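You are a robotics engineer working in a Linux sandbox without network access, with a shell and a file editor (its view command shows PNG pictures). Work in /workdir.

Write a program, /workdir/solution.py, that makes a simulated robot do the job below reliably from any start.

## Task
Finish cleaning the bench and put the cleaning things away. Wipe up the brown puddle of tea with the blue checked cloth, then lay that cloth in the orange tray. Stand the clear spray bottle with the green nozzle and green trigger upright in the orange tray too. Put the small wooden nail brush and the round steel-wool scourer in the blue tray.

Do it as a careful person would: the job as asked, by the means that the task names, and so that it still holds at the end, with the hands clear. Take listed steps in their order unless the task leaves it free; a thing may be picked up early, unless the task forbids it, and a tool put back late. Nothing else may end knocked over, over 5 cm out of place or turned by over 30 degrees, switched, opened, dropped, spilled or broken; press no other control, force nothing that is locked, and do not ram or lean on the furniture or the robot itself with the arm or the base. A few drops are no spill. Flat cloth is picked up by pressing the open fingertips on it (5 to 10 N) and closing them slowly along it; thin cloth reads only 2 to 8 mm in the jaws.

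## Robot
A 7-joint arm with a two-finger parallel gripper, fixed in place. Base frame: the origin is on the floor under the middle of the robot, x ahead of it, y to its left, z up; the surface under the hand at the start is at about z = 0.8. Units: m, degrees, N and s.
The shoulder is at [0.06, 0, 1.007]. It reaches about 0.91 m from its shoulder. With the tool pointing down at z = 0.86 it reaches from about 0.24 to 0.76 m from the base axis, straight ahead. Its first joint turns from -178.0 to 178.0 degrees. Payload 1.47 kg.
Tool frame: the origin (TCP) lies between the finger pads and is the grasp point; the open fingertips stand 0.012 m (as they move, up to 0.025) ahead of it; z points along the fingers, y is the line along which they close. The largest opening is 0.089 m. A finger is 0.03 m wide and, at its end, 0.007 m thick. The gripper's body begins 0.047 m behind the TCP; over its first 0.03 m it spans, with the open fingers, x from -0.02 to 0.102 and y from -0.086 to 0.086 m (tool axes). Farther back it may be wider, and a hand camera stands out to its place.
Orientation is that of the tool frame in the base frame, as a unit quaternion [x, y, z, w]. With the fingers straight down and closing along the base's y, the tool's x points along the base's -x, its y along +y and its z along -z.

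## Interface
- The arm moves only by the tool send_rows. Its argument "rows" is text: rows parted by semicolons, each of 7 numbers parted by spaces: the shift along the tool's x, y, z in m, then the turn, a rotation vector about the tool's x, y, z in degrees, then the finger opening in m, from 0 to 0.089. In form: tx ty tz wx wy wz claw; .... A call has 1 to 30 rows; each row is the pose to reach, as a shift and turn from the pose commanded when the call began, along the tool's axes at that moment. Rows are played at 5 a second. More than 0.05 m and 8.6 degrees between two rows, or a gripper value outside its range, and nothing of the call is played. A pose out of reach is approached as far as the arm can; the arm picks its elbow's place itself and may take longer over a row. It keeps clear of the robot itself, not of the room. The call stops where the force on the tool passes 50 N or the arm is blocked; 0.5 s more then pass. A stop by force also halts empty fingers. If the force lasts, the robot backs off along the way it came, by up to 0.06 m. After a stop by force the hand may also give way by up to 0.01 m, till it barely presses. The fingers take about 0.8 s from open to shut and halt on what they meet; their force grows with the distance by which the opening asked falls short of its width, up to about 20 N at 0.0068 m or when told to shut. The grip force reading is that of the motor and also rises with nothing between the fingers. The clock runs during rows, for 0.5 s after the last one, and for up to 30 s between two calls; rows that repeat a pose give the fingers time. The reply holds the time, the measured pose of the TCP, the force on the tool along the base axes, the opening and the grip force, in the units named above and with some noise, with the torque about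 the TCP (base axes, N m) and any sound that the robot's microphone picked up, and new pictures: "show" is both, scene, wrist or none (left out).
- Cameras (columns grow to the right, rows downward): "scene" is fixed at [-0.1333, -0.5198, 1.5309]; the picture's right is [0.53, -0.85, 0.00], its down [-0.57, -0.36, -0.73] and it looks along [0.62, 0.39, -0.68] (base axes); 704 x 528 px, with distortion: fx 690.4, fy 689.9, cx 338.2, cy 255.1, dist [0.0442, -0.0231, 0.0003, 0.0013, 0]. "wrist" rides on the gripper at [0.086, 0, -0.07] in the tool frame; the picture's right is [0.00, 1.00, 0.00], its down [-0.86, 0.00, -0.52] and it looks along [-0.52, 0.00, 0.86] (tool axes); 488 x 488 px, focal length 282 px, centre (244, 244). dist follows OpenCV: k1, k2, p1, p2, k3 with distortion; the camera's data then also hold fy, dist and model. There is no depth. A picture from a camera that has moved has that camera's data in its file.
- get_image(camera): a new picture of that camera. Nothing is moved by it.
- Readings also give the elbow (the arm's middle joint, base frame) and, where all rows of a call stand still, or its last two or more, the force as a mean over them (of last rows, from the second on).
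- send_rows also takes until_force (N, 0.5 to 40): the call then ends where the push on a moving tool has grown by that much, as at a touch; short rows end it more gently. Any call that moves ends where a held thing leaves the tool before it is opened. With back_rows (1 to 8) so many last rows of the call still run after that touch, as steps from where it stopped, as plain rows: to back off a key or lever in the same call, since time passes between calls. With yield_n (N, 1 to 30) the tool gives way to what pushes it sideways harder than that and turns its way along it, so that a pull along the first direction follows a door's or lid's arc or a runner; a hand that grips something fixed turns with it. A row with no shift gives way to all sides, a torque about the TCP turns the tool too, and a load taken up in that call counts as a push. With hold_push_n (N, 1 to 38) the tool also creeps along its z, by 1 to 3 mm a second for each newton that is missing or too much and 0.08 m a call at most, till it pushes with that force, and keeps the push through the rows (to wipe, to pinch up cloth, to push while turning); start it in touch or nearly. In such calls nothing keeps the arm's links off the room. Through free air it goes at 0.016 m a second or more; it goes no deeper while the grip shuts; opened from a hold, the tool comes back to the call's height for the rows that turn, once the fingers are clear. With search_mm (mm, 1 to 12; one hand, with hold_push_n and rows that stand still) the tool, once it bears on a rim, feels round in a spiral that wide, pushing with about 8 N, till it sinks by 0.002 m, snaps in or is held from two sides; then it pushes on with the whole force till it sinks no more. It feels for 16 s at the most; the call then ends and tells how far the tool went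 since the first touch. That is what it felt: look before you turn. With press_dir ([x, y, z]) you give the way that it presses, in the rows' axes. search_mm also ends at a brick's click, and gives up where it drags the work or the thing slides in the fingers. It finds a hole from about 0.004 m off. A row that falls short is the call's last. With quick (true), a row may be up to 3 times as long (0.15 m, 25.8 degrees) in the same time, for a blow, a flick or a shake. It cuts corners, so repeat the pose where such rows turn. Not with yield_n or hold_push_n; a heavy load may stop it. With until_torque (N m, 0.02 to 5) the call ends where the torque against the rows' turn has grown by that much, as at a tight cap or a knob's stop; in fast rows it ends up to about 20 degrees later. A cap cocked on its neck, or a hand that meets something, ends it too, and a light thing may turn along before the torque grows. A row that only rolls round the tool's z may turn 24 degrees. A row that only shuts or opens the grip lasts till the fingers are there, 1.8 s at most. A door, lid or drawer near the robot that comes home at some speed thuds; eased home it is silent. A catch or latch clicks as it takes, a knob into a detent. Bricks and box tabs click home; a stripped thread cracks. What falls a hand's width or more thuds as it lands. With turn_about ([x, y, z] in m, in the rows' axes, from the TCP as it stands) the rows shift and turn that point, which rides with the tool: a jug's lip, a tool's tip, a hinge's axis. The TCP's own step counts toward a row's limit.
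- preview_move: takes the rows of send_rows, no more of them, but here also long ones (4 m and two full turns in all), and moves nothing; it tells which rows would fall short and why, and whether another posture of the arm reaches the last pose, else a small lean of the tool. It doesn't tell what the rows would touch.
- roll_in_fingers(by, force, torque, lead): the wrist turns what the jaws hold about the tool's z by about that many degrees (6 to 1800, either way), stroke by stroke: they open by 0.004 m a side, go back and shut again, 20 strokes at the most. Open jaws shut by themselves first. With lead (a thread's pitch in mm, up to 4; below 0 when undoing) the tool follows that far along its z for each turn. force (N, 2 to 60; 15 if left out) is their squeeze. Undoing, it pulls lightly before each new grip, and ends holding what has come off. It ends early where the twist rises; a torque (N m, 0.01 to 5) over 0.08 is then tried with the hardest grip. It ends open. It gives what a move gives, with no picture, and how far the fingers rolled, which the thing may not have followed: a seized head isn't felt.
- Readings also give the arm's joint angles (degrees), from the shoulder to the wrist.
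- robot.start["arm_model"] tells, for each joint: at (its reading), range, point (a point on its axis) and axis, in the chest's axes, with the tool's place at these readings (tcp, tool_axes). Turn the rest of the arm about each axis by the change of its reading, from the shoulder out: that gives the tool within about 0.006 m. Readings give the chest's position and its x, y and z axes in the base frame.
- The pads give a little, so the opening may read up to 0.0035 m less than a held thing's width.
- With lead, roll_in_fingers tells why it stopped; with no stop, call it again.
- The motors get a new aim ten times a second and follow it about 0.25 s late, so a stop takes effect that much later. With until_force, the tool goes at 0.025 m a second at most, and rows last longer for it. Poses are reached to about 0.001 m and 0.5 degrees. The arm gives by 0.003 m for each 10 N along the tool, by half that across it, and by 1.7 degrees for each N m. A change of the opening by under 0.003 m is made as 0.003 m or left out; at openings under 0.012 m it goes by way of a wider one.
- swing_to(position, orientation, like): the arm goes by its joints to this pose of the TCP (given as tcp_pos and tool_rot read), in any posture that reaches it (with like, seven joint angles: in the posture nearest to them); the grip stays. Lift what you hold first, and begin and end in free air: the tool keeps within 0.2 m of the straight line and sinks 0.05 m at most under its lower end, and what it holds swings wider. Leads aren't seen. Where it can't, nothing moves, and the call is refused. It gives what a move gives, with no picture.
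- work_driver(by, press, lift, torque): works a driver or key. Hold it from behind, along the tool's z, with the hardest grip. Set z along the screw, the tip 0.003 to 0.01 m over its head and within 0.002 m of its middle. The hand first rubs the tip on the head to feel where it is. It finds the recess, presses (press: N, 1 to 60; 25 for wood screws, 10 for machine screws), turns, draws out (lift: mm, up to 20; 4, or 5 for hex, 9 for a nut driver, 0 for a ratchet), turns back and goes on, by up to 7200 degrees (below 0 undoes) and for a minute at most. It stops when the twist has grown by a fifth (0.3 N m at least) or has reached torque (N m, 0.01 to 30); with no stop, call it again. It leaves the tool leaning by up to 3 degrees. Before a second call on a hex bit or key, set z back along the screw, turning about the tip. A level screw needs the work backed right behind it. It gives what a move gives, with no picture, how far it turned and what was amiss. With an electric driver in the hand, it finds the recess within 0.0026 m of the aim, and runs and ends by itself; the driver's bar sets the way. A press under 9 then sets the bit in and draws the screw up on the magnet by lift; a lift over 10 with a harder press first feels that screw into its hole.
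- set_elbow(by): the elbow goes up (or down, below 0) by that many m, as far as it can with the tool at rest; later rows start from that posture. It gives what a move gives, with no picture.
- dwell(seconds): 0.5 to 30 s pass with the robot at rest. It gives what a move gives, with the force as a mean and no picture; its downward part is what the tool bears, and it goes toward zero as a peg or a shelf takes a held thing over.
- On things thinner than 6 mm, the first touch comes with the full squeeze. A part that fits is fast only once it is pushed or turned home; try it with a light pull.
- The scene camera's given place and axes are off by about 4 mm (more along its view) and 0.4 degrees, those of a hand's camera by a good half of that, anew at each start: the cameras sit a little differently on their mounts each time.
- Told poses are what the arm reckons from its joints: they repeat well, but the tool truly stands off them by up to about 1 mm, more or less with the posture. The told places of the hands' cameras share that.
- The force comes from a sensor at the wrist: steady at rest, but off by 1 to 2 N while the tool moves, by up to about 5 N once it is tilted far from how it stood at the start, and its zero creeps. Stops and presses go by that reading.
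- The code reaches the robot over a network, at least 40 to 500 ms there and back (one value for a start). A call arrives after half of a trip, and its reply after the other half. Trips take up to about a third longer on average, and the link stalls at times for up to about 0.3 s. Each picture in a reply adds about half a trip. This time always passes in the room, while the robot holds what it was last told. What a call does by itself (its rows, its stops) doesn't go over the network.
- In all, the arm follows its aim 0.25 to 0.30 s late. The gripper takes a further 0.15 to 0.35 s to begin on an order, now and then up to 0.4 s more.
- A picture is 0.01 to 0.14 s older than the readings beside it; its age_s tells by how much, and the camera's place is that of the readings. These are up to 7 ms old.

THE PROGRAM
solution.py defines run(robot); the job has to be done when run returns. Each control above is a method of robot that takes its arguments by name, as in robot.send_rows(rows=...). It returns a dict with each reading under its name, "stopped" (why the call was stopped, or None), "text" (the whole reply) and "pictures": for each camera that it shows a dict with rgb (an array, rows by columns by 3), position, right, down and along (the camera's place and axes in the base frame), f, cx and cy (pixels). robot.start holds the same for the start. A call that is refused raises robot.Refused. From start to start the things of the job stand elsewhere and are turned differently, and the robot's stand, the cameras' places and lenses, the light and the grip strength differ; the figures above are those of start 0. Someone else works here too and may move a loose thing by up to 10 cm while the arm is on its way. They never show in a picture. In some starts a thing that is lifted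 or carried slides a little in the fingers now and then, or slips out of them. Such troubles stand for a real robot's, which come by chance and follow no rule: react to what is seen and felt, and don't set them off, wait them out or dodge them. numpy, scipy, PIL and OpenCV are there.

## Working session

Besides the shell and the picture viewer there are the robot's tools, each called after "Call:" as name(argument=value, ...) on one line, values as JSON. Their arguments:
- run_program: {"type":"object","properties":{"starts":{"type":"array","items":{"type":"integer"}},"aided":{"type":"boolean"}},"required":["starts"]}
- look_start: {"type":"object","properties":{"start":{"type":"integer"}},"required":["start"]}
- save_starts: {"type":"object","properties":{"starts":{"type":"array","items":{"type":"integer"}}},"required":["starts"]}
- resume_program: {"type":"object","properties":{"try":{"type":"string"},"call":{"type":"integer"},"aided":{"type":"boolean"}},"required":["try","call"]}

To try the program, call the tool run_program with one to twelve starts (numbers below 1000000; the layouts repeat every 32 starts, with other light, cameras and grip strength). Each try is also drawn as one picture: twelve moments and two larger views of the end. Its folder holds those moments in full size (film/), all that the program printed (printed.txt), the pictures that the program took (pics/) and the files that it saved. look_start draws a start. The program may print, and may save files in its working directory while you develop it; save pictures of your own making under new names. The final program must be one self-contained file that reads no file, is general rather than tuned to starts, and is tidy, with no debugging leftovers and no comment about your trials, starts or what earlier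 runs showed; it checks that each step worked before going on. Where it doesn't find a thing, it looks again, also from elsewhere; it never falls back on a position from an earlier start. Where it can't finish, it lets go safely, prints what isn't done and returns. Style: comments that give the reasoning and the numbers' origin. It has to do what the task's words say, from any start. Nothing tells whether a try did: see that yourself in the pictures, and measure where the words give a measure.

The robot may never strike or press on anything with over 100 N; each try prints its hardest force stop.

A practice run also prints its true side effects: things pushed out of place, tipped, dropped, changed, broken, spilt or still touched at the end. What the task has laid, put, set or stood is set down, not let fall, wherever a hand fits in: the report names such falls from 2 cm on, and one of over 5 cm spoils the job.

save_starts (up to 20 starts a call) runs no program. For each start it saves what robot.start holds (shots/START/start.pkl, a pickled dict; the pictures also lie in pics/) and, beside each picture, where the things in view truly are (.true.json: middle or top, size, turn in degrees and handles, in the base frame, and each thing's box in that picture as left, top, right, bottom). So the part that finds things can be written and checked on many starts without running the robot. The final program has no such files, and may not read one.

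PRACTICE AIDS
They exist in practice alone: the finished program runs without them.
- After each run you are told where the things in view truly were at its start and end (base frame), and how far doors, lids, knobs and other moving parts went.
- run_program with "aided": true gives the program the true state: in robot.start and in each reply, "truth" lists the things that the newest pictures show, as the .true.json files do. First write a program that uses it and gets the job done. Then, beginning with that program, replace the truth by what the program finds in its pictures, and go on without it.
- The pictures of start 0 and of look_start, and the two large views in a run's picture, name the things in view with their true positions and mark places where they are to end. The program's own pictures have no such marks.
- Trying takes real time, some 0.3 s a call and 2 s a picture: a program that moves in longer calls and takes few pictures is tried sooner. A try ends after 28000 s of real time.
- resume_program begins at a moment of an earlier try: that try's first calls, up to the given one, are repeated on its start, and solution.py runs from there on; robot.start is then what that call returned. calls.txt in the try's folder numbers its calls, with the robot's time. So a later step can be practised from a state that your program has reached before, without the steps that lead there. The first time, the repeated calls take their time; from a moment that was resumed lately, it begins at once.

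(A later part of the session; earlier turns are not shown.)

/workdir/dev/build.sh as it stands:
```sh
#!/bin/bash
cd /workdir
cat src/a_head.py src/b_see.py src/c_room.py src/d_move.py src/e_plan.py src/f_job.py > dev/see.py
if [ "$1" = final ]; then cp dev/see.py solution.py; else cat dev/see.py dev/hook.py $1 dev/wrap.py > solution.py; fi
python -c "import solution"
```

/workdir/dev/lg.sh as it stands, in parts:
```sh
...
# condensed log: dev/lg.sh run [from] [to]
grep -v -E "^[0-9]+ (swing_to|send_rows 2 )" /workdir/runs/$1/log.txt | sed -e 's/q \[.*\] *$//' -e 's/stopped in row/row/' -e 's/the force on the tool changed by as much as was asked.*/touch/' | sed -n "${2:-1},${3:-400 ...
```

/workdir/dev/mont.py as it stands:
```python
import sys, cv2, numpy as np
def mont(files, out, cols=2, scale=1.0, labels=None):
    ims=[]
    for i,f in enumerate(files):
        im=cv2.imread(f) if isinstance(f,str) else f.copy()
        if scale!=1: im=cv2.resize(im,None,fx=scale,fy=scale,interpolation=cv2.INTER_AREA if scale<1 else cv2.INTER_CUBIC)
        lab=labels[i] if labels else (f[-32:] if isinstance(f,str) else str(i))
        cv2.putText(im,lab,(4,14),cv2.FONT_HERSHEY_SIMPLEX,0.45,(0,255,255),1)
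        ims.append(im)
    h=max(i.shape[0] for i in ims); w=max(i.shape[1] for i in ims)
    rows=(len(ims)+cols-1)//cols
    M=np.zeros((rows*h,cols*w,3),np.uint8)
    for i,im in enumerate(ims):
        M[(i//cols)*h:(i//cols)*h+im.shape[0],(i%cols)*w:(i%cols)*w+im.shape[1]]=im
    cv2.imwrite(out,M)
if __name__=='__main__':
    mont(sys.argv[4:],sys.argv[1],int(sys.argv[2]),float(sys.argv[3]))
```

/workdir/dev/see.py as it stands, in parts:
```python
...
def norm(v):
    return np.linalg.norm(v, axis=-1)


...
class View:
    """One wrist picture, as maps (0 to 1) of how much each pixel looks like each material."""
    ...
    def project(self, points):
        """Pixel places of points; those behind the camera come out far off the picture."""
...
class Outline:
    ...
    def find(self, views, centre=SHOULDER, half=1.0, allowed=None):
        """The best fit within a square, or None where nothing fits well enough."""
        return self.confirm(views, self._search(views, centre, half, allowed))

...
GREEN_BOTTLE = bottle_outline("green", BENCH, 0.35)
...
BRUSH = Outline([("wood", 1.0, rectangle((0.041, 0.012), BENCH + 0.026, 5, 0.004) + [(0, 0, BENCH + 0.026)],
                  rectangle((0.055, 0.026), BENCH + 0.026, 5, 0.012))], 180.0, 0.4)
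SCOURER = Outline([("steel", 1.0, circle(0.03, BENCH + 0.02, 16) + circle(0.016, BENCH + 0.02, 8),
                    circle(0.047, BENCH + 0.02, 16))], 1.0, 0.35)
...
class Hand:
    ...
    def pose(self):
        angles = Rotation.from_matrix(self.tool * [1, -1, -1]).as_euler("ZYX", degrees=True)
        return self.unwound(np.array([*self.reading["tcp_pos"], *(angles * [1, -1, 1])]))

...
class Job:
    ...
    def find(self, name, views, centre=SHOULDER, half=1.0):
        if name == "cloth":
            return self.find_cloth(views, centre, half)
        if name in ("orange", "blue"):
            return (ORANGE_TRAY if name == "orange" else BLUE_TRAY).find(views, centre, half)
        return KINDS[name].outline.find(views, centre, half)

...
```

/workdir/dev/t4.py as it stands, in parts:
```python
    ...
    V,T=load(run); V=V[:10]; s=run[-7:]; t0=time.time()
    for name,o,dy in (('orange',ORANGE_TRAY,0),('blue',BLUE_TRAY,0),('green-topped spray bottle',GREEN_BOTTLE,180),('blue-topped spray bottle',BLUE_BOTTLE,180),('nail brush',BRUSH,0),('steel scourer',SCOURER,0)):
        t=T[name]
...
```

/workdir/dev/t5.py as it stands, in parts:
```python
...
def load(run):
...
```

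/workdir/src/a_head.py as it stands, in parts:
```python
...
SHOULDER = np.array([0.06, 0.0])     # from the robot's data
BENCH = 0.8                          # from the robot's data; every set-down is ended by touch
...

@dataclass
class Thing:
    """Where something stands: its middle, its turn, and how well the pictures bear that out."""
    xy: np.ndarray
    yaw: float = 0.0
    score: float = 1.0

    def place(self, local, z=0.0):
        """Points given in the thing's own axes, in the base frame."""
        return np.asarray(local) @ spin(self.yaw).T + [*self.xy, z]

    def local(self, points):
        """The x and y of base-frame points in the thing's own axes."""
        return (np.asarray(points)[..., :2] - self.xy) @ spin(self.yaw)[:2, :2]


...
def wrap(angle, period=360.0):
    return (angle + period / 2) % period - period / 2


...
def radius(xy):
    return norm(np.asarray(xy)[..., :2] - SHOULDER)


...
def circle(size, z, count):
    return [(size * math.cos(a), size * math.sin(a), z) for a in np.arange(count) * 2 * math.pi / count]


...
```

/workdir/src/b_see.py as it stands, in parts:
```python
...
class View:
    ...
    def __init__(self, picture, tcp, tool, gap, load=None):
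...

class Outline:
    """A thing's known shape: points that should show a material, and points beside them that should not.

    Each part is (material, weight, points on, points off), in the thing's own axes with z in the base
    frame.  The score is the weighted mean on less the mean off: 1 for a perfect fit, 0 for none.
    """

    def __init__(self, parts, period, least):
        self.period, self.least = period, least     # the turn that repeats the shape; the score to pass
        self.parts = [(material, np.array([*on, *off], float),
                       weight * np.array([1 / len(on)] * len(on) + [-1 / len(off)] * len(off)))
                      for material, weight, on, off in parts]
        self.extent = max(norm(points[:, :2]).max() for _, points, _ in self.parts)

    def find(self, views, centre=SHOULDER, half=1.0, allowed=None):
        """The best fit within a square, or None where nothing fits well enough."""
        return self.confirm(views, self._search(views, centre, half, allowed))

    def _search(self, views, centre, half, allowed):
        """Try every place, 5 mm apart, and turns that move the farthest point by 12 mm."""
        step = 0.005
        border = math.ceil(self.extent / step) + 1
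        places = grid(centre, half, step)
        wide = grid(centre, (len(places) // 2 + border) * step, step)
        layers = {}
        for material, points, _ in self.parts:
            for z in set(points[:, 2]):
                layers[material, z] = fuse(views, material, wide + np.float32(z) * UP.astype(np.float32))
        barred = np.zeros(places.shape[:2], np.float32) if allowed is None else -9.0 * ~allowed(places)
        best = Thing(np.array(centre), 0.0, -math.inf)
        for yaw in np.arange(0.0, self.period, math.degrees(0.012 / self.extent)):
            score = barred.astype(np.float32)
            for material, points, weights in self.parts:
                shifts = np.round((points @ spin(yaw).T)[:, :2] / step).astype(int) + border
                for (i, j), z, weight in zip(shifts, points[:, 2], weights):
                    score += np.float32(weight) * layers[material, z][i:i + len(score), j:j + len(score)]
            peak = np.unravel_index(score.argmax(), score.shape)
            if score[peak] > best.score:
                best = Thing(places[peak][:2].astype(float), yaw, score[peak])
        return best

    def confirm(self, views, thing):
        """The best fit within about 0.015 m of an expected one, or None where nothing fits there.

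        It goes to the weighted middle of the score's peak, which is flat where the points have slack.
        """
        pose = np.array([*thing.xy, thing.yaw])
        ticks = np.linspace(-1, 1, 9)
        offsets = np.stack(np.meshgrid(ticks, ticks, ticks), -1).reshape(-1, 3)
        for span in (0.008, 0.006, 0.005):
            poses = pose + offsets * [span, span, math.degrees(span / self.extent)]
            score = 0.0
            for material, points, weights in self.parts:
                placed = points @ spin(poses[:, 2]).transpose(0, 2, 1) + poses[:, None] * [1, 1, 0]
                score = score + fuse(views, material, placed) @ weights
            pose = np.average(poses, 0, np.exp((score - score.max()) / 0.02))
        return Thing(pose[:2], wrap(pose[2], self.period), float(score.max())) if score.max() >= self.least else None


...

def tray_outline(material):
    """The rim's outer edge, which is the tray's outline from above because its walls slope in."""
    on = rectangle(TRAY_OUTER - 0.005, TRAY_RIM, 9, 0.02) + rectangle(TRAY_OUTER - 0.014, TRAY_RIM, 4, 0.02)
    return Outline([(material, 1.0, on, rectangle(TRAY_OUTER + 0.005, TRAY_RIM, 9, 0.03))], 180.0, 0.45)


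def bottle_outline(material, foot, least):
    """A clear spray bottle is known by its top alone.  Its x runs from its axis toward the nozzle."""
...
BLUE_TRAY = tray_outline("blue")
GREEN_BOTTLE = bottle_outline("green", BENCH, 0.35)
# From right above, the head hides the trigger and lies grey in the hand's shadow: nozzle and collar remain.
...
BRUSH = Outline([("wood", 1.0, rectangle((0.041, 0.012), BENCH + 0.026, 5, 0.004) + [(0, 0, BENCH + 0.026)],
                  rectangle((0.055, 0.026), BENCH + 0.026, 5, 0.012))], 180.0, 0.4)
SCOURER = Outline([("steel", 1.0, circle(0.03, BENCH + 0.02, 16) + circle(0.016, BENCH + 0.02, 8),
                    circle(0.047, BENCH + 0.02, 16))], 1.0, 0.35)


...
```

View /workdir/view/m1.png

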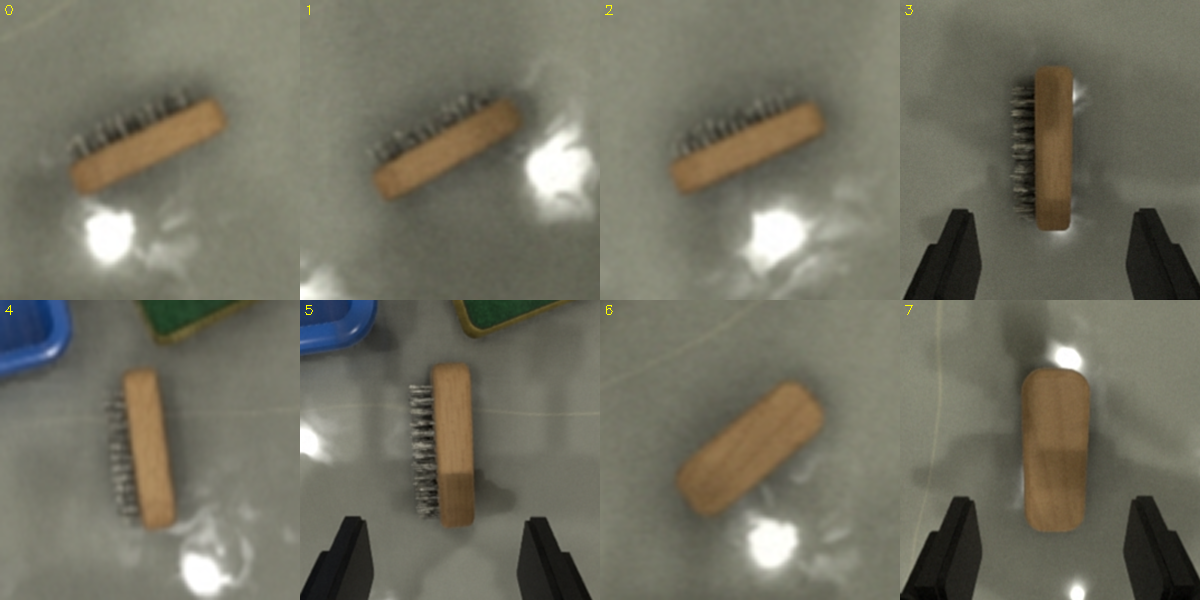

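```bash
cd /workdir; f(){ sed -e 's/stopped in row/row/' -e 's/the force on the tool changed by as much as was asked.*/touch/' | grep -v -E "swing_to|send_rows 2 |image" | cut -c1-250; }; awk '/== put_away brush/{c++} c==1' runs/011_start21/log.txt | f | tail -17; echo; grep -B9 -A3 -m1 MISHAP runs/011_start4/log.txt | f; echo; grep -B8 -A14 -m1 MISHAP runs/011_start14/log.txt | f
```

```text
== take brush
  > find brush Thing(0.434 0.365 y15 s1.00) 0.0s
  > approaches  App([ 0.43   0.364  0.831 15.306 23.731  0.015] hov[0.398 0.355 0.911] cost 0.04 clear 0.054) 1.3s
  > route  [[ 0.38   0.321  1.117 34.793 27.939 -0.015] [ 0.389  0.338  1.014 25.049 25.835 -0.   ] [ 0.398  0.355  0.911 15.306 23.731  0.015]] 0.05734167516231537 0.0s
130 send_rows 10  t 271.2 p [0.3974, 0.3561, 0.9117] F [-0.7, -0.2, -0.3] gap 0.0581 q [-4, -4, 53, 137, -21, 28, 52]  
  > home_in brush App([ 0.429  0.362  0.831 15.306 23.731  0.015] hov[0.397 0.353 0.911] cost 0.04 clear 0.054) 1.4s
133 send_rows 18 {'until_force': 3.0} t 277.3 p [0.429, 0.3614, 0.8308] F [-0.5, -0.4, 0.0] gap 0.0581 q [0, 18, 45, 131, -60, 26, 79]  
134 send_rows 11  t 281.4 p [0.4288, 0.3614, 0.8308] F [-0.4, -0.4, 0.0] gap 0.036 q [0, 18, 45, 131, -60, 26, 79]  
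135 send_rows 7  t 283.6 p [0.4071, 0.3555, 0.8872] F [-0.5, -0.2, -1.0] gap 0.036 q [-8, 3, 55, 136, -34, 26, 61]  
  > approaches  App([ 0.511  0.502  0.842 69.588 14.476 -1.175] hov[0.505 0.49  0.922] cost 7.60 clear -0.003) 2.0s
== set_down brush
  > route  [[ 0.41   0.36   0.889 27.142 21.671 -0.217] [ 0.49   0.435  0.932 50.096 17.78  -0.735] [ 0.505  0.49   0.922 69.588 14.476 -1.175]] 0.0025515599027276046 0.4s
136 send_rows 13  t 289.4 p [0.506, 0.4897, 0.9219] F [0.1, -0.1, -0.1] gap 0.036 q [6, 42, 55, 87, -37, 54, -2]  
137 send_rows 12 {'until_force': 2.0} t 293.4 p [0.5097, 0.4977, 0.8677] F [-0.8, 0.7, -0.3] gap 0.036 q [10, 47, 50, 87, -40, 50, 0]  
138 send_rows 14 {'until_force': 2.0} t 295.3 p [0.5108, 0.5001, 0.8578] F [-0.2, 0.1, -0.1] gap 0.036 q [11, 48, 49, 87, -41, 49, 0] STOP row 6: touch
139 send_rows 9  t 298.6 p [0.5103, 0.5003, 0.8574] F [0.2, -0.1, 0.4] gap 0.0517 q [11, 48, 49, 86, -40, 49, -1]  
140 send_rows 7  t 300.8 p [0.5054, 0.4898, 0.9221] F [0.2, -0.4, 0.3] gap 0.0517 q [8, 42, 53, 87, -35, 55, -3]  

  > route  [[  0.436  -0.357   0.878  53.914 -12.033   0.888] [  0.422  -0.031   0.87   25.989  -8.289   2.854] [  0.68   -0.036   0.924  21.918  -7.743   3.141]] 0.012978227883577345 0.5s
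166 send_rows 28  t 335.9 p [0.681, -0.0367, 0.9234] F [-0.3, 0.3, 0.0] gap 0.0424 q [-7, 41, 6, 65, -4, 82, -23]  
167 send_rows 11 {'until_force': 2.0} t 338.9 p [0.6748, -0.036, 0.8693] F [0.1, 0.3, 0.1] gap 0.0424 q [-7, 41, 6, 73, -4, 75, -23]  
168 send_rows 14 {'until_force': 2.0} t 341.8 p [0.6722, -0.0367, 0.8438] F [0.0, 0.6, 0.9] gap 0.0424 q [-7, 42, 6, 76, -4, 71, -23] STOP row 11: touch
169 send_rows 9  t 344.9 p [0.6722, -0.0367, 0.8438] F [-0.1, 0.5, 0.4] gap 0.0848 q [-7, 42, 6, 76, -4, 71, -22]  
170 send_rows 8  t 347.3 p [0.6799, -0.0359, 0.9236] F [0.2, 0.4, 0.2] gap 0.0848 q [-6, 41, 6, 64, -4, 83, -23]  
== put_away scourer
  > route  [[ 0.571 -0.034  1.186 21.953 -7.941  3.064] [ 0.571 -0.034  1.193 21.953 -7.941  3.064] [ 0.599 -0.031  1.2   21.953 -7.941  3.064]] -1.0 0.3s
171 send_rows 11  t 350.6 p [0.5739, -0.0343, 1.1932] F [0.2, 0.4, 0.3] gap 0.0848 q [-5, 37, 5, 22, -4, 129, -25]  
!! MISHAP put_away scourer the arm fell short of its pose
== put_away scourer

  > route  [[  0.364  -0.361   1.188 -62.747  19.812   0.117] [  0.383  -0.384   1.157 -75.499   9.906   0.059] [  0.402  -0.406   1.125 -88.252   0.      0.   ]] 0.039085085391998294 0.0s
104 send_rows 13  t 187.0 p [0.4019, -0.4075, 1.1249] F [0.0, 0.6, -0.2] gap 0.0595 q [-74, 14, 30, 75, -8, 93, 44]  
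  > home_in bottle App([  0.402  -0.412   1.045 -88.252   0.      0.   ] hov[ 0.402 -0.412  1.125] cost 0.21 clear 0.060) 0.2s
107 send_rows 17 {'until_force': 3.0} t 192.9 p [0.4018, -0.4118, 1.0448] F [0.2, 0.5, 0.0] gap 0.0595 q [-75, 12, 28, 90, -6, 79, 42]  
108 send_rows 11  t 197.3 p [0.4017, -0.4117, 1.0448] F [0.1, 0.4, -0.1] gap 0.0268 q [-75, 12, 28, 90, -6, 79, 42]  
109 send_rows 4  t 199.4 p [0.4026, -0.412, 1.0758] F [0.5, 0.5, 1.3] gap 0.0185 q [-78, 13, 32, 85, -7, 84, 43] STOP row 4: the held thing left the tool; the commanded pose is now the measured one 
!! MISHAP take bottle row 4: the held thing left the tool; the commanded pose is now the measured one
!! MISHAP stand_bottle  row 4: the held thing left the tool; the commanded pose is now the measured one
== let_go 
110 send_rows 8  t 202.4 p [0.4022, -0.4123, 1.0756] F [0.1, 0.5, -0.4] gap 0.0532 q [-78, 13, 32, 85, -7, 84, 43]  
111 send_rows 6  t 204.5 p [0.4026, -0.4114, 1.1356] F [0.0, 0.5, -0.2] gap 0.0532 q [-75, 16, 32, 71, -8, 95, 44]  
== stand_bottle 
  > route  [[  0.403  -0.411   1.157 -88.379   0.002   0.162] [  0.403  -0.411   1.179 -88.379   0.002   0.162] [  0.403  -0.411   1.2   -88.379   0.002   0.162]] 0.059999995231628425 0.0s
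112 send_rows 4  t 206.1 p [0.4029, -0.4119, 1.2001] F [0.2, 0.3, -0.6] gap 0.0532 q [-67, 26, 30, 45, -13, 111, 44]  
  > find bottle Thing(0.405 -0.410 y94 s0.80) 0.0s
```

```bash
cd /workdir; cat > dev/moved.py <<'E'
import sys,re,glob,numpy as np
for d in sorted(glob.glob('runs/'+sys.argv[1]+'_start*')):
    last={}; out=[]; 
    for l in open(d+'/log.txt'):
        m=re.search(r'> find (\w+) Thing\((\S+) (\S+) y(\S+) s(\S+)\)',l)
        if 'MISHAP' in l and ('put_away' in l or 'stand_bottle' in l or 'clean_up' in l): out.append('!'+l.split('MISHAP')[1].strip()[:50]); last={k:v for k,v in last.items() if k in('orange','blue')}
        if l.startswith('== set_down'): last.pop(l.split()[2],None)
        if l.startswith('== pinch'): pin=True
        if l.startswith('== wipe'): last.pop('cloth',None)
        if m:
            p=np.array([float(m[2]),float(m[3])])
            if m[1] in last and np.linalg.norm(p-last[m[1]])>0.015: out.append('%s moved %.3f'%(m[1],np.linalg.norm(p-last[m[1]])))
            last[m[1]]=p
        if re.search(r'> find \w+ None',l): out.append(l.split('>')[1].strip())
    print(d[5:],'wipes',open(d+'/log.txt').read().count('== wipe'),out)
E
python dev/moved.py 010; python dev/moved.py 011
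```

```text
010_start1 wipes 1 ['!put_away brush stopped in row 6: the held thing le', '!put_away brush stopped in row 6: the held thing le', '!put_away brush stopped in row 8: the held thing le']
010_start21 wipes 0 []
010_start28 wipes 1 []
010_start3 wipes 1 []
010_start7 wipes 1 []
010_start8 wipes 1 []
011_start10 wipes 1 []
011_start11 wipes 1 ['cloth moved 0.546']
011_start12 wipes 1 []
011_start13 wipes 1 ['!put_away scourer stopped in row 14: the held thing', '!put_away scourer stopped in row 6: the held thing ']
011_start14 wipes 1 ['cloth moved 0.550', '!stand_bottle  stopped in row 4: the held thing lef']
011_start15 wipes 1 ['cloth moved 0.553']
011_start2 wipes 1 []
011_start21 wipes 1 ['blue moved 0.016']
011_start4 wipes 1 ['!put_away scourer the arm fell short of its pose']
011_start5 wipes 1 ['!put_away scourer stopped in row 16: the held thing']
011_start6 wipes 1 ['cloth moved 0.537', '!put_away brush stopped in row 5: the held thing le', '!put_away brush stopped in row 15: the held thing l']
011_start9 wipes 1 ['!put_away brush stopped in row 6: the held thing le', 'brush moved 0.069']
```

```bash
cd /workdir; for r in 11 14 15 6; do grep "find cloth" runs/011_start$r/log.txt | cut -c1-60 | tr '\n' ' '; echo; done; grep "find blue" runs/011_start21/log.txt; cat dev/t5.py | head -40
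```

```text
  > find cloth Thing(0.885 0.069 y-17 s1.00) 0.1s   > find cloth Thing(0.428 -0.229 y0 s1.00) 0.3s   > find cloth Thing(0.428 -0.231 y-5 s1.00) 0.0s   > find cloth Thing(0.428 -0.231 y-4 s1.00) 0.0s   > find cloth Thing(0.427 0.230 y76 s1.00) 0.0s 
  > find cloth Thing(0.879 0.085 y-4 s1.00) 0.1s   > find cloth Thing(0.428 -0.230 y0 s1.00) 0.3s   > find cloth Thing(0.427 -0.230 y0 s1.00) 0.0s   > find cloth Thing(0.428 -0.230 y0 s1.00) 0.0s   > find cloth Thing(0.450 0.165 y84 s1.00) 0.0s 
  > find cloth Thing(0.882 0.084 y4 s1.00) 0.1s   > find cloth Thing(0.427 -0.230 y0 s1.00) 0.3s   > find cloth Thing(0.427 -0.230 y0 s1.00) 0.0s   > find cloth Thing(0.427 -0.230 y0 s1.00) 0.0s   > find cloth Thing(0.349 0.247 y60 s1.00) 0.0s 
  > find cloth Thing(0.873 0.072 y-10 s1.00) 0.1s   > find cloth Thing(0.426 -0.225 y0 s1.00) 0.3s   > find cloth Thing(0.426 -0.226 y0 s1.00) 0.0s   > find cloth Thing(0.426 -0.227 y0 s1.00) 0.0s   > find cloth Thing(0.331 0.271 y56 s1.00) 0.0s 
  > find blue Thing(0.521 0.586 y34 s0.70) 0.3s
  > find blue Thing(0.534 0.595 y35 s0.90) 0.4s
  > find blue Thing(0.537 0.596 y35 s0.92) 0.1s
  > find blue Thing(0.537 0.595 y35 s0.91) 0.1s
import sys,warnings; sys.path.insert(0,'dev'); warnings.simplefilter('ignore')
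from see import *
import pickle,glob,time
from mont import mont
np.set_printoptions(precision=3,suppress=True,linewidth=200)
def load(run):
    V=[];T={}; C=pickle.load(open(run+'/calls.pkl','rb'))
    for name,kw,r in C:
        if name!='get_image' or kw['camera']!='wrist': continue
        d=r['pictures']['wrist']; rd=r['reading']
        V.append(View(d,np.array(rd['tcp_pos']),Rotation.from_quat(rd['tool_rot']).as_matrix(),rd['finger_gap'])); V[-1].rgb=d['rgb']
        for t in r.get('truth',[]):
            k=t['name']
            if k=='tray': k='orange' if np.hypot(*t['top'][:2])<0.65 else 'blue'; t['centre']=t['top']
            T[k]=t
    return V,T,C
def topview(V,G):
    S=np.array([[v.sample(np.where(v.hidden,np.nan,v.rgb[...,k]).astype(np.float32),G) for k in (2,1,0)] for v in V])
    return np.nan_to_num(np.nanmedian(S,0)).transpose(1,2,0).astype(np.uint8)
if __name__=='__main__':
  ims=[]
  for st in sys.argv[1:]:
    V,T,_=load('runs/008_start'+st); V=V[:10]; t0=time.time()
    room=Room(); room.trays={'o':ORANGE_TRAY.find(V),'b':BLUE_TRAY.find(V)}; bt=room.trays['b']
    room.balls={'g':standing(BOTTLE_BALLS,GREEN_BOTTLE.find(V),BENCH),'br':standing(BRUSH_BALLS,BRUSH.find(V),BENCH),'s':standing(SCOURER_BALLS,SCOURER.find(V),BENCH)}
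    bb=BLUE_BOTTLE.find(V,bt.xy,0.12,lambda p:box_distance(bt.local(p),TRAY_INNER)<-0.03)
    if bb: room.balls['bb']=standing(BOTTLE_BALLS,bb,TRAY_FLOOR)
    C=patches(V,'checks',BENCH+0.008,SHOULDER,1.0,0.003,0.35,0.03); P=patches(V,'tea',BENCH,SHOULDER,1.0,0.002,0.4,0.008)
    room.map_clutter(V,C[:1]+P[:1])
    G=grid((0.5,0.05),0.72,0.002,BENCH+0.02); top=topview(V,G)
    ij=np.clip(np.round((G[...,:2]-room.corner[:2])/room.CELL).astype(int),0,len(room.top)-1); H=room.top[ij[...,0],ij[...,1]]
    col=cv2.applyColorMap(np.clip(H/0.3*255,0,255).astype(np.uint8),cv2.COLORMAP_JET); o=top.copy(); o[H>0]=col[H>0]
    for k in ('kitchen cleaner','sponge','measuring jug','scrubbing brush','funnel'):
        if k in T and 'size' in T[k]:
            t=T[k]; p=Thing(np.array(t['centre'][:2]),t['yaw']).place(rectangle(np.array(t['size'])/2,0,2))
            cv2.polylines(o,[cv2.convexHull(((p[:,:2]-G[0,0,:2])/0.002)[:,::-1].astype(np.int32))],True,(255,255,255))
    ims+=[np.ascontiguousarray(o[::-1,::-1][80:520])]
  mont(ims,'view/m1.png',2,1.0)
```

```bash
cd /workdir; python - <<'E'
import glob,re
for d in sorted(glob.glob('runs/01[01]_start*')):
    L=open(d+'/log.txt').read().split('\n'); out=[]; app=None
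    for i,l in enumerate(L):
        m=re.search(r'approaches  App\(\[([^]]*)\].*cost (\S+) clear (\S+)\)',l)
        if m: app=([float(x) for x in m[1].split()],m[2],m[3])
        if l.startswith('== set_down'):
            name=l.split()[2]
            for j in range(i+1,min(i+9,len(L))):
                if 'MISHAP' in L[j]: break
                if 'send_rows 9 ' in L[j] and 'STOP' in L[j-1]:
                    z=float(re.search(r'p \[([^]]*)\]',L[j])[1].split(',')[2])
                    sc=[re.search(r's(\d\.\d+)\)',x) for x in L[j:] if 'find '+name in x]
                    out.append('%s dz%+.3f c%s cl%s s%s'%(name[:3],z-app[0][2],app[1],app[2],sc[0][1] if sc and sc[0] else None)); break
    print(d[5:].replace('_start','/').ljust(7),' | '.join(out))
E
cat > dev/t6.py <<'E'
import sys; sys.path.insert(0,'dev')
from t5 import *
# best false fits in the survey views
for d in sorted(glob.glob('runs/011_start*')):
    V,T,C=load(d); V=V[:13]; o=[]
    for name,ol in (('bottle',GREEN_BOTTLE),('brush',BRUSH),('scourer',SCOURER)):
        t=ol.find(V); least=ol.least; ol.least=-9
        for vs in (V,V[:5],V[9:11]):
            f=ol.find(vs,allowed=lambda p:norm(p[...,:2]-t.xy)>0.1); o.append('%s %.2f@%.2f,%.2f'%(name[:3],f.score,*f.xy))
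        ol.least=least
    print(d[14:],' '.join(o))
E
python dev/t6.py
```

```text
010/1   bot dz+0.000 c1.21 cl0.016 s0.83 | bru dz+0.001 c1.89 cl0.017 s1.00 | sco dz-0.001 c0.27 cl0.017 s0.51
010/21  
010/28  bot dz-0.000 c0.62 cl0.018 s0.81 | bru dz+0.001 c5.28 cl0.003 s1.00 | sco dz-0.002 c1.97 cl0.007 s0.51
010/3   bot dz+0.000 c0.76 cl0.019 s0.83 | bru dz+0.000 c1.04 cl0.017 s1.00 | sco dz-0.001 c1.64 cl0.012 s0.53
010/7   bot dz+0.000 c1.05 cl0.015 s0.86 | bru dz-0.000 c0.98 cl0.017 s1.00 | sco dz+0.005 c0.98 cl0.012 s0.57
010/8   bot dz-0.000 c0.75 cl0.013 s0.84 | bru dz-0.001 c1.28 cl0.014 s1.00 | sco dz+0.001 c0.26 cl0.018 s0.53
011/10  bot dz+0.001 c1.25 cl0.011 s0.83 | bru dz+0.005 c1.88 cl0.015 s1.00 | sco dz+0.000 c0.20 cl0.019 s0.57
011/11  bot dz-0.001 c0.51 cl0.017 s0.82 | bru dz+0.001 c1.58 cl0.017 s1.00 | sco dz+0.000 c0.55 cl0.016 s0.52
011/12  bot dz-0.001 c1.08 cl0.016 s0.81 | bru dz+0.000 c1.09 cl0.017 s1.00 | sco dz+0.000 c0.38 cl0.015 s0.50
011/13  bot dz-0.001 c0.69 cl0.015 s0.83 | bru dz-0.000 c1.59 cl0.015 s1.00 | sco dz+0.001 c0.37 cl0.018 s0.53
011/14  bot dz-0.000 c0.91 cl0.015 s0.83 | bru dz+0.003 c2.26 cl0.016 s1.00 | sco dz-0.000 c0.45 cl0.014 s0.51
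011/15  bot dz+0.000 c1.06 cl0.016 s0.87 | bru dz+0.001 c2.23 cl0.017 s1.00 | sco dz-0.000 c0.51 cl0.014 s0.54
011/2   bot dz-0.000 c0.45 cl0.018 s0.83 | bru dz+0.001 c1.41 cl0.011 s1.00 | sco dz-0.001 c0.24 cl0.018 s0.53
011/21  bot dz-0.000 c0.62 cl0.016 s0.83 | bru dz+0.015 c7.60 cl-0.003 s1.00 | sco dz-0.002 c1.73 cl0.008 s0.52
011/4   bot dz+0.000 c0.95 cl0.019 s0.80 | bru dz+0.000 c0.85 cl0.018 s1.00 | sco dz-0.000 c0.35 cl0.018 s0.51
011/5   bot dz+0.000 c1.07 cl0.012 s0.86 | bru dz+0.002 c0.79 cl0.019 s1.00 | sco dz+0.010 c0.27 cl0.016 s0.52
011/6   bot dz-0.000 c0.50 cl0.018 s0.83 | bru dz+0.001 c1.08 cl0.015 s0.61 | sco dz+0.000 c0.69 cl0.018 s0.54
011/9   bot dz-0.000 c0.75 cl0.017 s0.77 | bru dz+0.000 c2.17 cl0.010 s0.60 | sco dz+0.001 c0.82 cl0.012 s0.55
10 bot 0.37@0.78,0.07 bot 0.40@0.53,0.44 bot 0.40@0.77,0.07 bru 0.33@0.90,-0.50 bru 0.35@0.84,-0.35 bru 0.53@1.01,-0.85 sco 0.49@-0.05,0.17 sco 0.48@0.19,0.21 sco 0.33@0.97,0.50
11 bot 0.39@0.83,0.08 bot 0.34@0.39,-0.27 bot 0.40@0.83,0.08 bru 0.34@0.94,-0.46 bru 0.35@0.88,-0.34 bru 0.47@1.06,-0.90 sco 0.51@-0.03,0.21 sco 0.45@-0.04,0.18 sco 0.40@0.26,-0.09
12 bot 0.39@0.79,-0.03 bot 0.35@0.36,-0.30 bot 0.40@0.79,-0.03 bru 0.32@0.88,-0.46 bru 0.40@0.82,-0.35 bru 0.52@1.01,-0.84 sco 0.54@-0.03,0.18 sco 0.57@-0.03,0.17 sco 0.41@1.00,-0.26
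13 bot 0.39@0.78,0.13 bot 0.33@0.55,0.42 bot 0.38@0.80,0.37 bru 0.31@0.88,-0.44 bru 0.33@0.82,-0.28 bru 0.47@0.88,-0.44 sco 0.47@-0.06,0.18 sco 0.48@-0.04,0.18 sco 0.38@1.05,-0.71
14 bot 0.38@0.83,0.08 bot 0.31@0.58,0.44 bot 0.40@0.83,0.08 bru 0.37@0.94,-0.46 bru 0.29@0.89,-0.32 bru 0.41@0.94,-0.46 sco 0.52@-0.03,0.18 sco 0.57@-0.03,0.18 sco 0.46@0.27,-0.12
15 bot 0.39@0.83,0.08 bot 0.37@0.58,0.47 bot 0.40@0.83,0.08 bru 0.30@0.93,-0.45 bru 0.28@0.89,-0.32 bru 0.42@0.87,-0.32 sco 0.61@-0.04,0.18 sco 0.56@-0.04,0.18 sco 0.47@0.26,-0.15
2 bot 0.39@0.78,0.08 bot 0.40@0.52,0.45 bot 0.40@0.77,0.08 bru 0.34@0.88,-0.45 bru 0.39@0.86,-0.33 bru 0.39@0.88,-0.45 sco 0.59@-0.05,0.18 sco 0.59@-0.04,0.18 sco 0.33@1.00,-0.25
21 bot 0.32@0.47,0.57 bot 0.31@0.48,0.12 bot 0.43@0.51,0.13 bru 0.30@0.96,0.38 bru 0.38@0.86,0.42 bru 0.43@0.96,0.37 sco 0.44@0.09,0.26 sco 0.44@0.10,0.26 sco 0.44@0.22,0.15
4 bot 0.31@0.57,0.63 bot 0.39@0.73,0.06 bot 0.43@0.37,-0.29 bru 0.29@0.82,-0.45 bru 0.27@0.77,-0.33 bru 0.48@0.83,-0.49 sco 0.50@-0.04,0.18 sco 0.49@-0.04,0.17 sco 0.33@0.95,-0.24
5 bot 0.34@0.72,0.08 bot 0.34@0.72,0.07 bot 0.40@0.72,0.08 bru 0.33@0.83,-0.49 bru 0.34@0.79,-0.33 bru 0.56@0.83,-0.49 sco 0.53@-0.04,0.18 sco 0.53@-0.04,0.18 sco 0.36@0.99,-0.78
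6 bot 0.39@0.83,0.08 bot 0.33@0.39,-0.27 bot 0.40@0.83,0.08 bru 0.34@0.94,-0.45 bru 0.40@0.87,-0.33 bru 0.48@1.06,-0.86 sco 0.53@-0.06,0.18 sco 0.50@-0.04,0.18 sco 0.43@0.26,-0.13
9 bot 0.34@0.78,0.03 bot 0.40@0.53,0.42 bot 0.39@0.77,0.02 bru 0.36@0.89,-0.51 bru 0.48@0.87,-0.39 bru 0.51@1.01,-0.93 sco 0.55@-0.03,0.17 sco 0.56@-0.03,0.17 sco 0.38@0.22,-0.18
```

```bash
cd /workdir; cat > dev/crop.py <<'E'
# crop.py half mats run:call:x:y ... crops round a world point (call -1: last picture)
import sys; sys.path.insert(0,'dev')
from t5 import *
half=int(sys.argv[1]); mats=[m for m in sys.argv[2].split(',') if m!='-']; ims=[]; cache={}; S=200 if mats else 300
for a in sys.argv[3:]:
    run,n,x,y,*z=a.split(':'); 
    if run not in cache: cache[run]=pickle.load(open('runs/'+run+'/calls.pkl','rb'))
    C=cache[run]; n=int(n)
    if n<0: n=[i for i,c in enumerate(C) if c[0]=='get_image'][n]
    r=C[n][2]; rd=r['reading']; d=r['pictures']['wrist']
    v=View(d,np.array(rd['tcp_pos']),Rotation.from_quat(rd['tool_rot']).as_matrix(),rd['finger_gap'])
    p=np.array([[float(x),float(y),float(z[0]) if z else 0.82]]); c=v.project(p)[0]; h=int(half/1000*v.focal[0]/np.linalg.norm(p[0]-v.eye))
    L=[np.ascontiguousarray(d['rgb'][...,::-1])]
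    if mats:
        m=np.zeros(L[0].shape,np.float32)
        for k,name in enumerate(mats): m[...,2-k]=np.nan_to_num(v.maps[name],nan=0.2)*255
        L.append(m.astype(np.uint8))
    for im in L: ims.append(cv2.resize(cv2.getRectSubPix(im,(2*h,2*h),(float(c[0]),float(c[1]))),(S,S),interpolation=cv2.INTER_CUBIC))
mont(ims,'view/m1.png',1200//S,1)
E
python dev/crop.py 80 wood,steel,blue 011_start9:139:0.492:-0.329 011_start9:159:0.484:-0.26 011_start6:167:0.64:-0.147 011_start6:-1:0.80:-0.035 011_start9:-1:0.76:-0.085 011_start21:-1:0.6:0.62 011_start12:-1:0.69:0 011_start4:-1:0.71:-0.035 011_start4:-3:0.63:-0.40
```

```text
(no output)
```

View /workdir/view/m1.png

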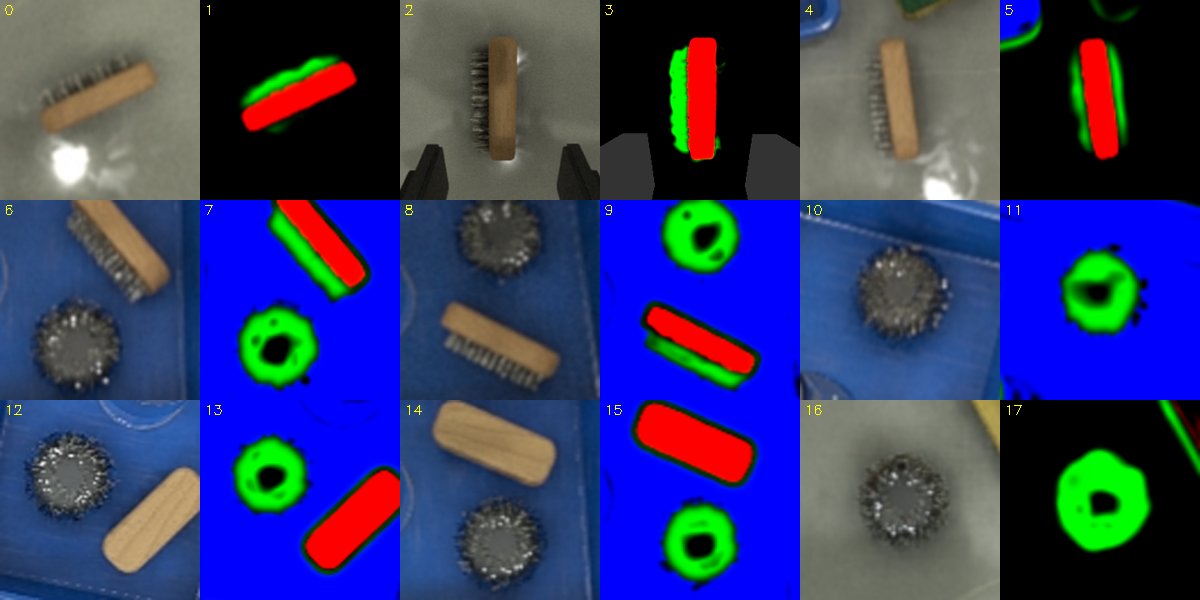

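```bash
cd /workdir; cp -r src src_v1; python - <<'E'
def edit(p,*pairs):
    s=open(p).read()
    for a,b in pairs:
        assert s.count(a)==1,(p,a,s.count(a)); s=s.replace(a,b)
    open(p,'w').write(s)
edit('src/a_head.py',
('''@dataclass
class Thing:''','''class Lost(Mishap):
    """A thing was not seen from anywhere."""


@dataclass
class Thing:'''),
('''    score: float = 1.0
''','''    score: float = 1.0
    fallen: bool = False
    patch: np.ndarray = None      # the points that a flat thing covers
'''))
edit('src/b_see.py',
('''    def __init__(self, parts, period, least):
        self.period, self.least = period, least     # the turn that repeats the shape; the score to pass
''','''    def __init__(self, parts, period, least, fallen=False):
        self.period = period      # the turn that repeats the shape
        self.least = least        # the score to pass: midway between the thing's and its best look-alike's
        self.fallen = fallen
'''),
('''    def find(self, views, centre=SHOULDER, half=1.0, allowed=None):''','''    def find(self, views, centre=SHOULDER, half=1.0, allowed=within_reach):'''),
('''        barred = np.zeros(places.shape[:2], np.float32) if allowed is None else -9.0 * ~allowed(places)
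''','''        barred = -9.0 * ~allowed(places)
'''),
('''        return Thing(pose[:2], wrap(pose[2], self.period), float(score.max())) if score.max() >= self.least else None
''','''        if score.max() < self.least:
            return None
        return Thing(pose[:2], wrap(pose[2], self.period), float(score.max()), self.fallen)
'''),
('''class Outline:''','''def within_reach(points):
    """Between the robot's own column and the farthest that the fingers get at the bench's height."""
    return (radius(points) > 0.19) & (radius(points) < 0.9)


class Outline:'''),
('''bottle_outline("green", BENCH, 0.35)''','''bottle_outline("green", BENCH, 0.55)'''),
('''BENCH + 0.026, 5, 0.012))], 180.0, 0.4)
SCOURER = Outline([("steel", 1.0, circle(0.03, BENCH + 0.02, 16) + circle(0.016, BENCH + 0.02, 8),
                    circle(0.047, BENCH + 0.02, 16))], 1.0, 0.35)
''','''BENCH + 0.026, 5, 0.012))], 180.0, 0.72)
# On its side, the brush shows the edge of its back, and toward its own +y the bristles.
BRUSH_SIDE = Outline([("wood", 0.8, strips((-0.012, -0.002), 0.04, BENCH + 0.03),
                       strips((-0.024, 0.01), 0.035, BENCH + 0.03) + strips((-0.012, -0.002), 0.056, BENCH + 0.03, 2)),
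                      ("steel", 0.2, strips((0.009, 0.013), 0.034, BENCH + 0.028),
                       strips((-0.023, -0.027), 0.034, BENCH + 0.028))], 360.0, 0.68, fallen=True)
# From afar, the scourer's frayed edge takes on the colour of what it lies on.
SCOURER = Outline([("steel", 1.0, circle(0.024, BENCH + 0.02, 16), circle(0.046, BENCH + 0.02, 16))], 1.0, 0.72)
SCOURER_NEAR = Outline([("steel", 1.0, circle(0.03, BENCH + 0.02, 16) + circle(0.016, BENCH + 0.02, 8),
                         circle(0.047, BENCH + 0.02, 16))], 1.0, 0.35)
'''),
('''def tray_outline(material):''','''def strips(ys, half, z, count=5):
    """Points along some lines that run with the x axis."""
    return [(x, y, z) for x in np.linspace(-half, half, count) for y in ys]


def tray_outline(material):'''))
E
dev/build.sh; cat > dev/t6.py <<'E'
import sys; sys.path.insert(0,'dev')
from t5 import *
OL=(('bottle',GREEN_BOTTLE),('brush',BRUSH),('side',BRUSH_SIDE),('scourer',SCOURER))
for _,o in OL: o.least=-9
for d in sorted(glob.glob('runs/011_start*')):
    V,T,C=load(d); o=[]; S=V[:13]
    tr={t['name']:t for c in C[:45] for t in c[2].get('truth',[])}
    for name,ol in OL:
        t=ol.find(S); o.append('| %s %.2f'%(name[:3],t.score))
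        if name=='scourer': o.append('e%.3f end %.2f'%(norm(t.xy-tr['steel scourer']['centre'][:2]),ol.find(V[-1:]).score))
        xy=t.xy if name!='side' else BRUSH.find(S).xy
        fs=[ol.find(vs,allowed=lambda p:(norm(p[...,:2]-xy)>0.1)&within_reach(p)) for vs in (S,S[:5],S[9:11],S[10:11],S[8:9])]
        o.append('F %.2f'%fs[0].score); f=max(fs[1:],key=lambda f:f.score); o.append('%.2f@%.2f,%.2f'%(f.score,*f.xy))
    print(d[14:].ljust(2),' '.join(o))
    if d[14:] in('6','9'):
        for k,v in enumerate(V[20:]):
            a,b=BRUSH.find([v]),BRUSH_SIDE.find([v])
            if b.score>a.score>0.4: print('   up %.2f side %.2f'%(a.score,b.score),b.xy,round(b.yaw),end=';')
        print()
E
python dev/t6.py
```

```text
10 | bot 0.76 F 0.37 0.40@0.53,0.44 | bru 1.00 F 0.25 0.37@0.82,-0.33 | sid 0.55 F 0.30 0.63@0.81,-0.33 | sco 0.96 e0.003 end 0.91 F 0.54 0.61@0.20,0.22
11 | bot 0.72 F 0.39 0.40@0.83,0.08 | bru 0.99 F 0.25 0.35@0.88,-0.34 | sid 0.53 F 0.33 0.53@0.87,-0.33 | sco 0.97 e0.004 end 0.92 F 0.54 0.69@0.26,-0.15
12 | bot 0.80 F 0.39 0.40@0.79,-0.03 | bru 0.99 F 0.24 0.44@0.82,-0.33 | sid 0.54 F 0.30 0.63@0.81,-0.33 | sco 0.95 e0.003 end 0.86 F 0.59 0.64@-0.03,0.18
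13 | bot 0.73 F 0.39 0.40@0.77,0.13 | bru 1.00 F 0.25 0.36@0.87,-0.41 | sid 0.54 F 0.30 0.57@0.81,-0.27 | sco 0.98 e0.001 end 0.89 F 0.55 0.52@-0.04,0.21
14 | bot 0.77 F 0.38 0.40@0.83,0.08 | bru 0.95 F 0.27 0.38@0.87,-0.33 | sid 0.51 F 0.28 0.49@0.87,-0.35 | sco 0.96 e0.002 end 0.89 F 0.58 0.70@0.25,-0.18
15 | bot 0.77 F 0.39 0.40@0.83,0.08 | bru 1.00 F 0.29 0.55@0.87,-0.33 | sid 0.59 F 0.32 0.51@0.87,-0.34 | sco 0.96 e0.001 end 0.89 F 0.64 0.68@0.25,-0.20
2  | bot 0.69 F 0.39 0.40@0.52,0.45 | bru 1.00 F 0.24 0.39@0.86,-0.33 | sid 0.52 F 0.31 0.56@0.81,-0.34 | sco 0.96 e0.004 end 0.90 F 0.63 0.59@-0.06,0.17
21 | bot 0.67 F 0.32 0.43@0.51,0.13 | bru 0.99 F 0.28 0.48@0.82,0.42 | sid 0.52 F 0.32 0.45@0.83,0.41 | sco 0.97 e0.003 end 0.85 F 0.52 0.87@0.09,0.26
4  | bot 0.76 F 0.31 0.43@0.37,-0.29 | bru 1.00 F 0.29 0.49@0.83,-0.45 | sid 0.53 F 0.28 0.55@0.76,-0.33 | sco 0.99 e0.005 end 0.89 F 0.57 0.57@0.14,0.27
5  | bot 0.74 F 0.34 0.40@0.72,0.08 | bru 1.00 F 0.28 0.49@0.83,-0.45 | sid 0.56 F 0.28 0.47@0.82,-0.46 | sco 0.97 e0.001 end 0.91 F 0.54 0.64@0.15,0.26
6  | bot 0.75 F 0.39 0.40@0.83,0.08 | bru 0.96 F 0.27 0.40@0.87,-0.33 | sid 0.54 F 0.27 0.58@0.87,-0.35 | sco 0.97 e0.003 end 0.92 F 0.57 0.59@0.25,-0.18
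   up 0.67 side 0.90 [ 0.64  -0.152] 173;   up 0.66 side 0.87 [ 0.641 -0.142] -7;   up 0.69 side 0.86 [ 0.641 -0.14 ] -7;   up 0.65 side 0.86 [ 0.641 -0.141] -7;   up 0.72 side 1.00 [ 0.64  -0.143] -7;   up 0.61 side 0.95 [ 0.841 -0.047] 39;   up 0.57 side 0.86 [ 0.845 -0.045] 40;   up 0.60 side 0.90 [ 0.842 -0.047] 39;   up 0.66 side 0.96 [ 0.839 -0.047] 39;   up 0.57 side 0.85 [ 0.845 -0.045] 39;   up 0.64 side 0.97 [ 0.841 -0.047] 39;
9  | bot 0.77 F 0.34 0.40@0.53,0.42 | bru 0.97 F 0.25 0.48@0.87,-0.39 | sid 0.50 F 0.30 0.60@0.81,-0.38 | sco 0.97 e0.007 end 0.90 F 0.62 0.60@-0.06,0.17
   up 0.67 side 0.95 [ 0.5   -0.329] -98;   up 0.68 side 0.91 [ 0.499 -0.328] -97;   up 0.73 side 1.00 [ 0.487 -0.263] -97;   up 0.66 side 0.94 [ 0.49  -0.261] -98;   up 0.68 side 0.92 [ 0.491 -0.261] -98;   up 0.72 side 1.00 [ 0.489 -0.26 ] -97;   up 0.60 side 0.93 [ 0.722 -0.078] 56;   up 0.58 side 0.88 [ 0.72  -0.077] 56;   up 0.59 side 0.93 [ 0.722 -0.078] 56;   up 0.62 side 0.93 [ 0.723 -0.078] 56;   up 0.56 side 0.88 [ 0.72  -0.077] 56;   up 0.59 side 0.94 [ 0.722 -0.078] 56;
```

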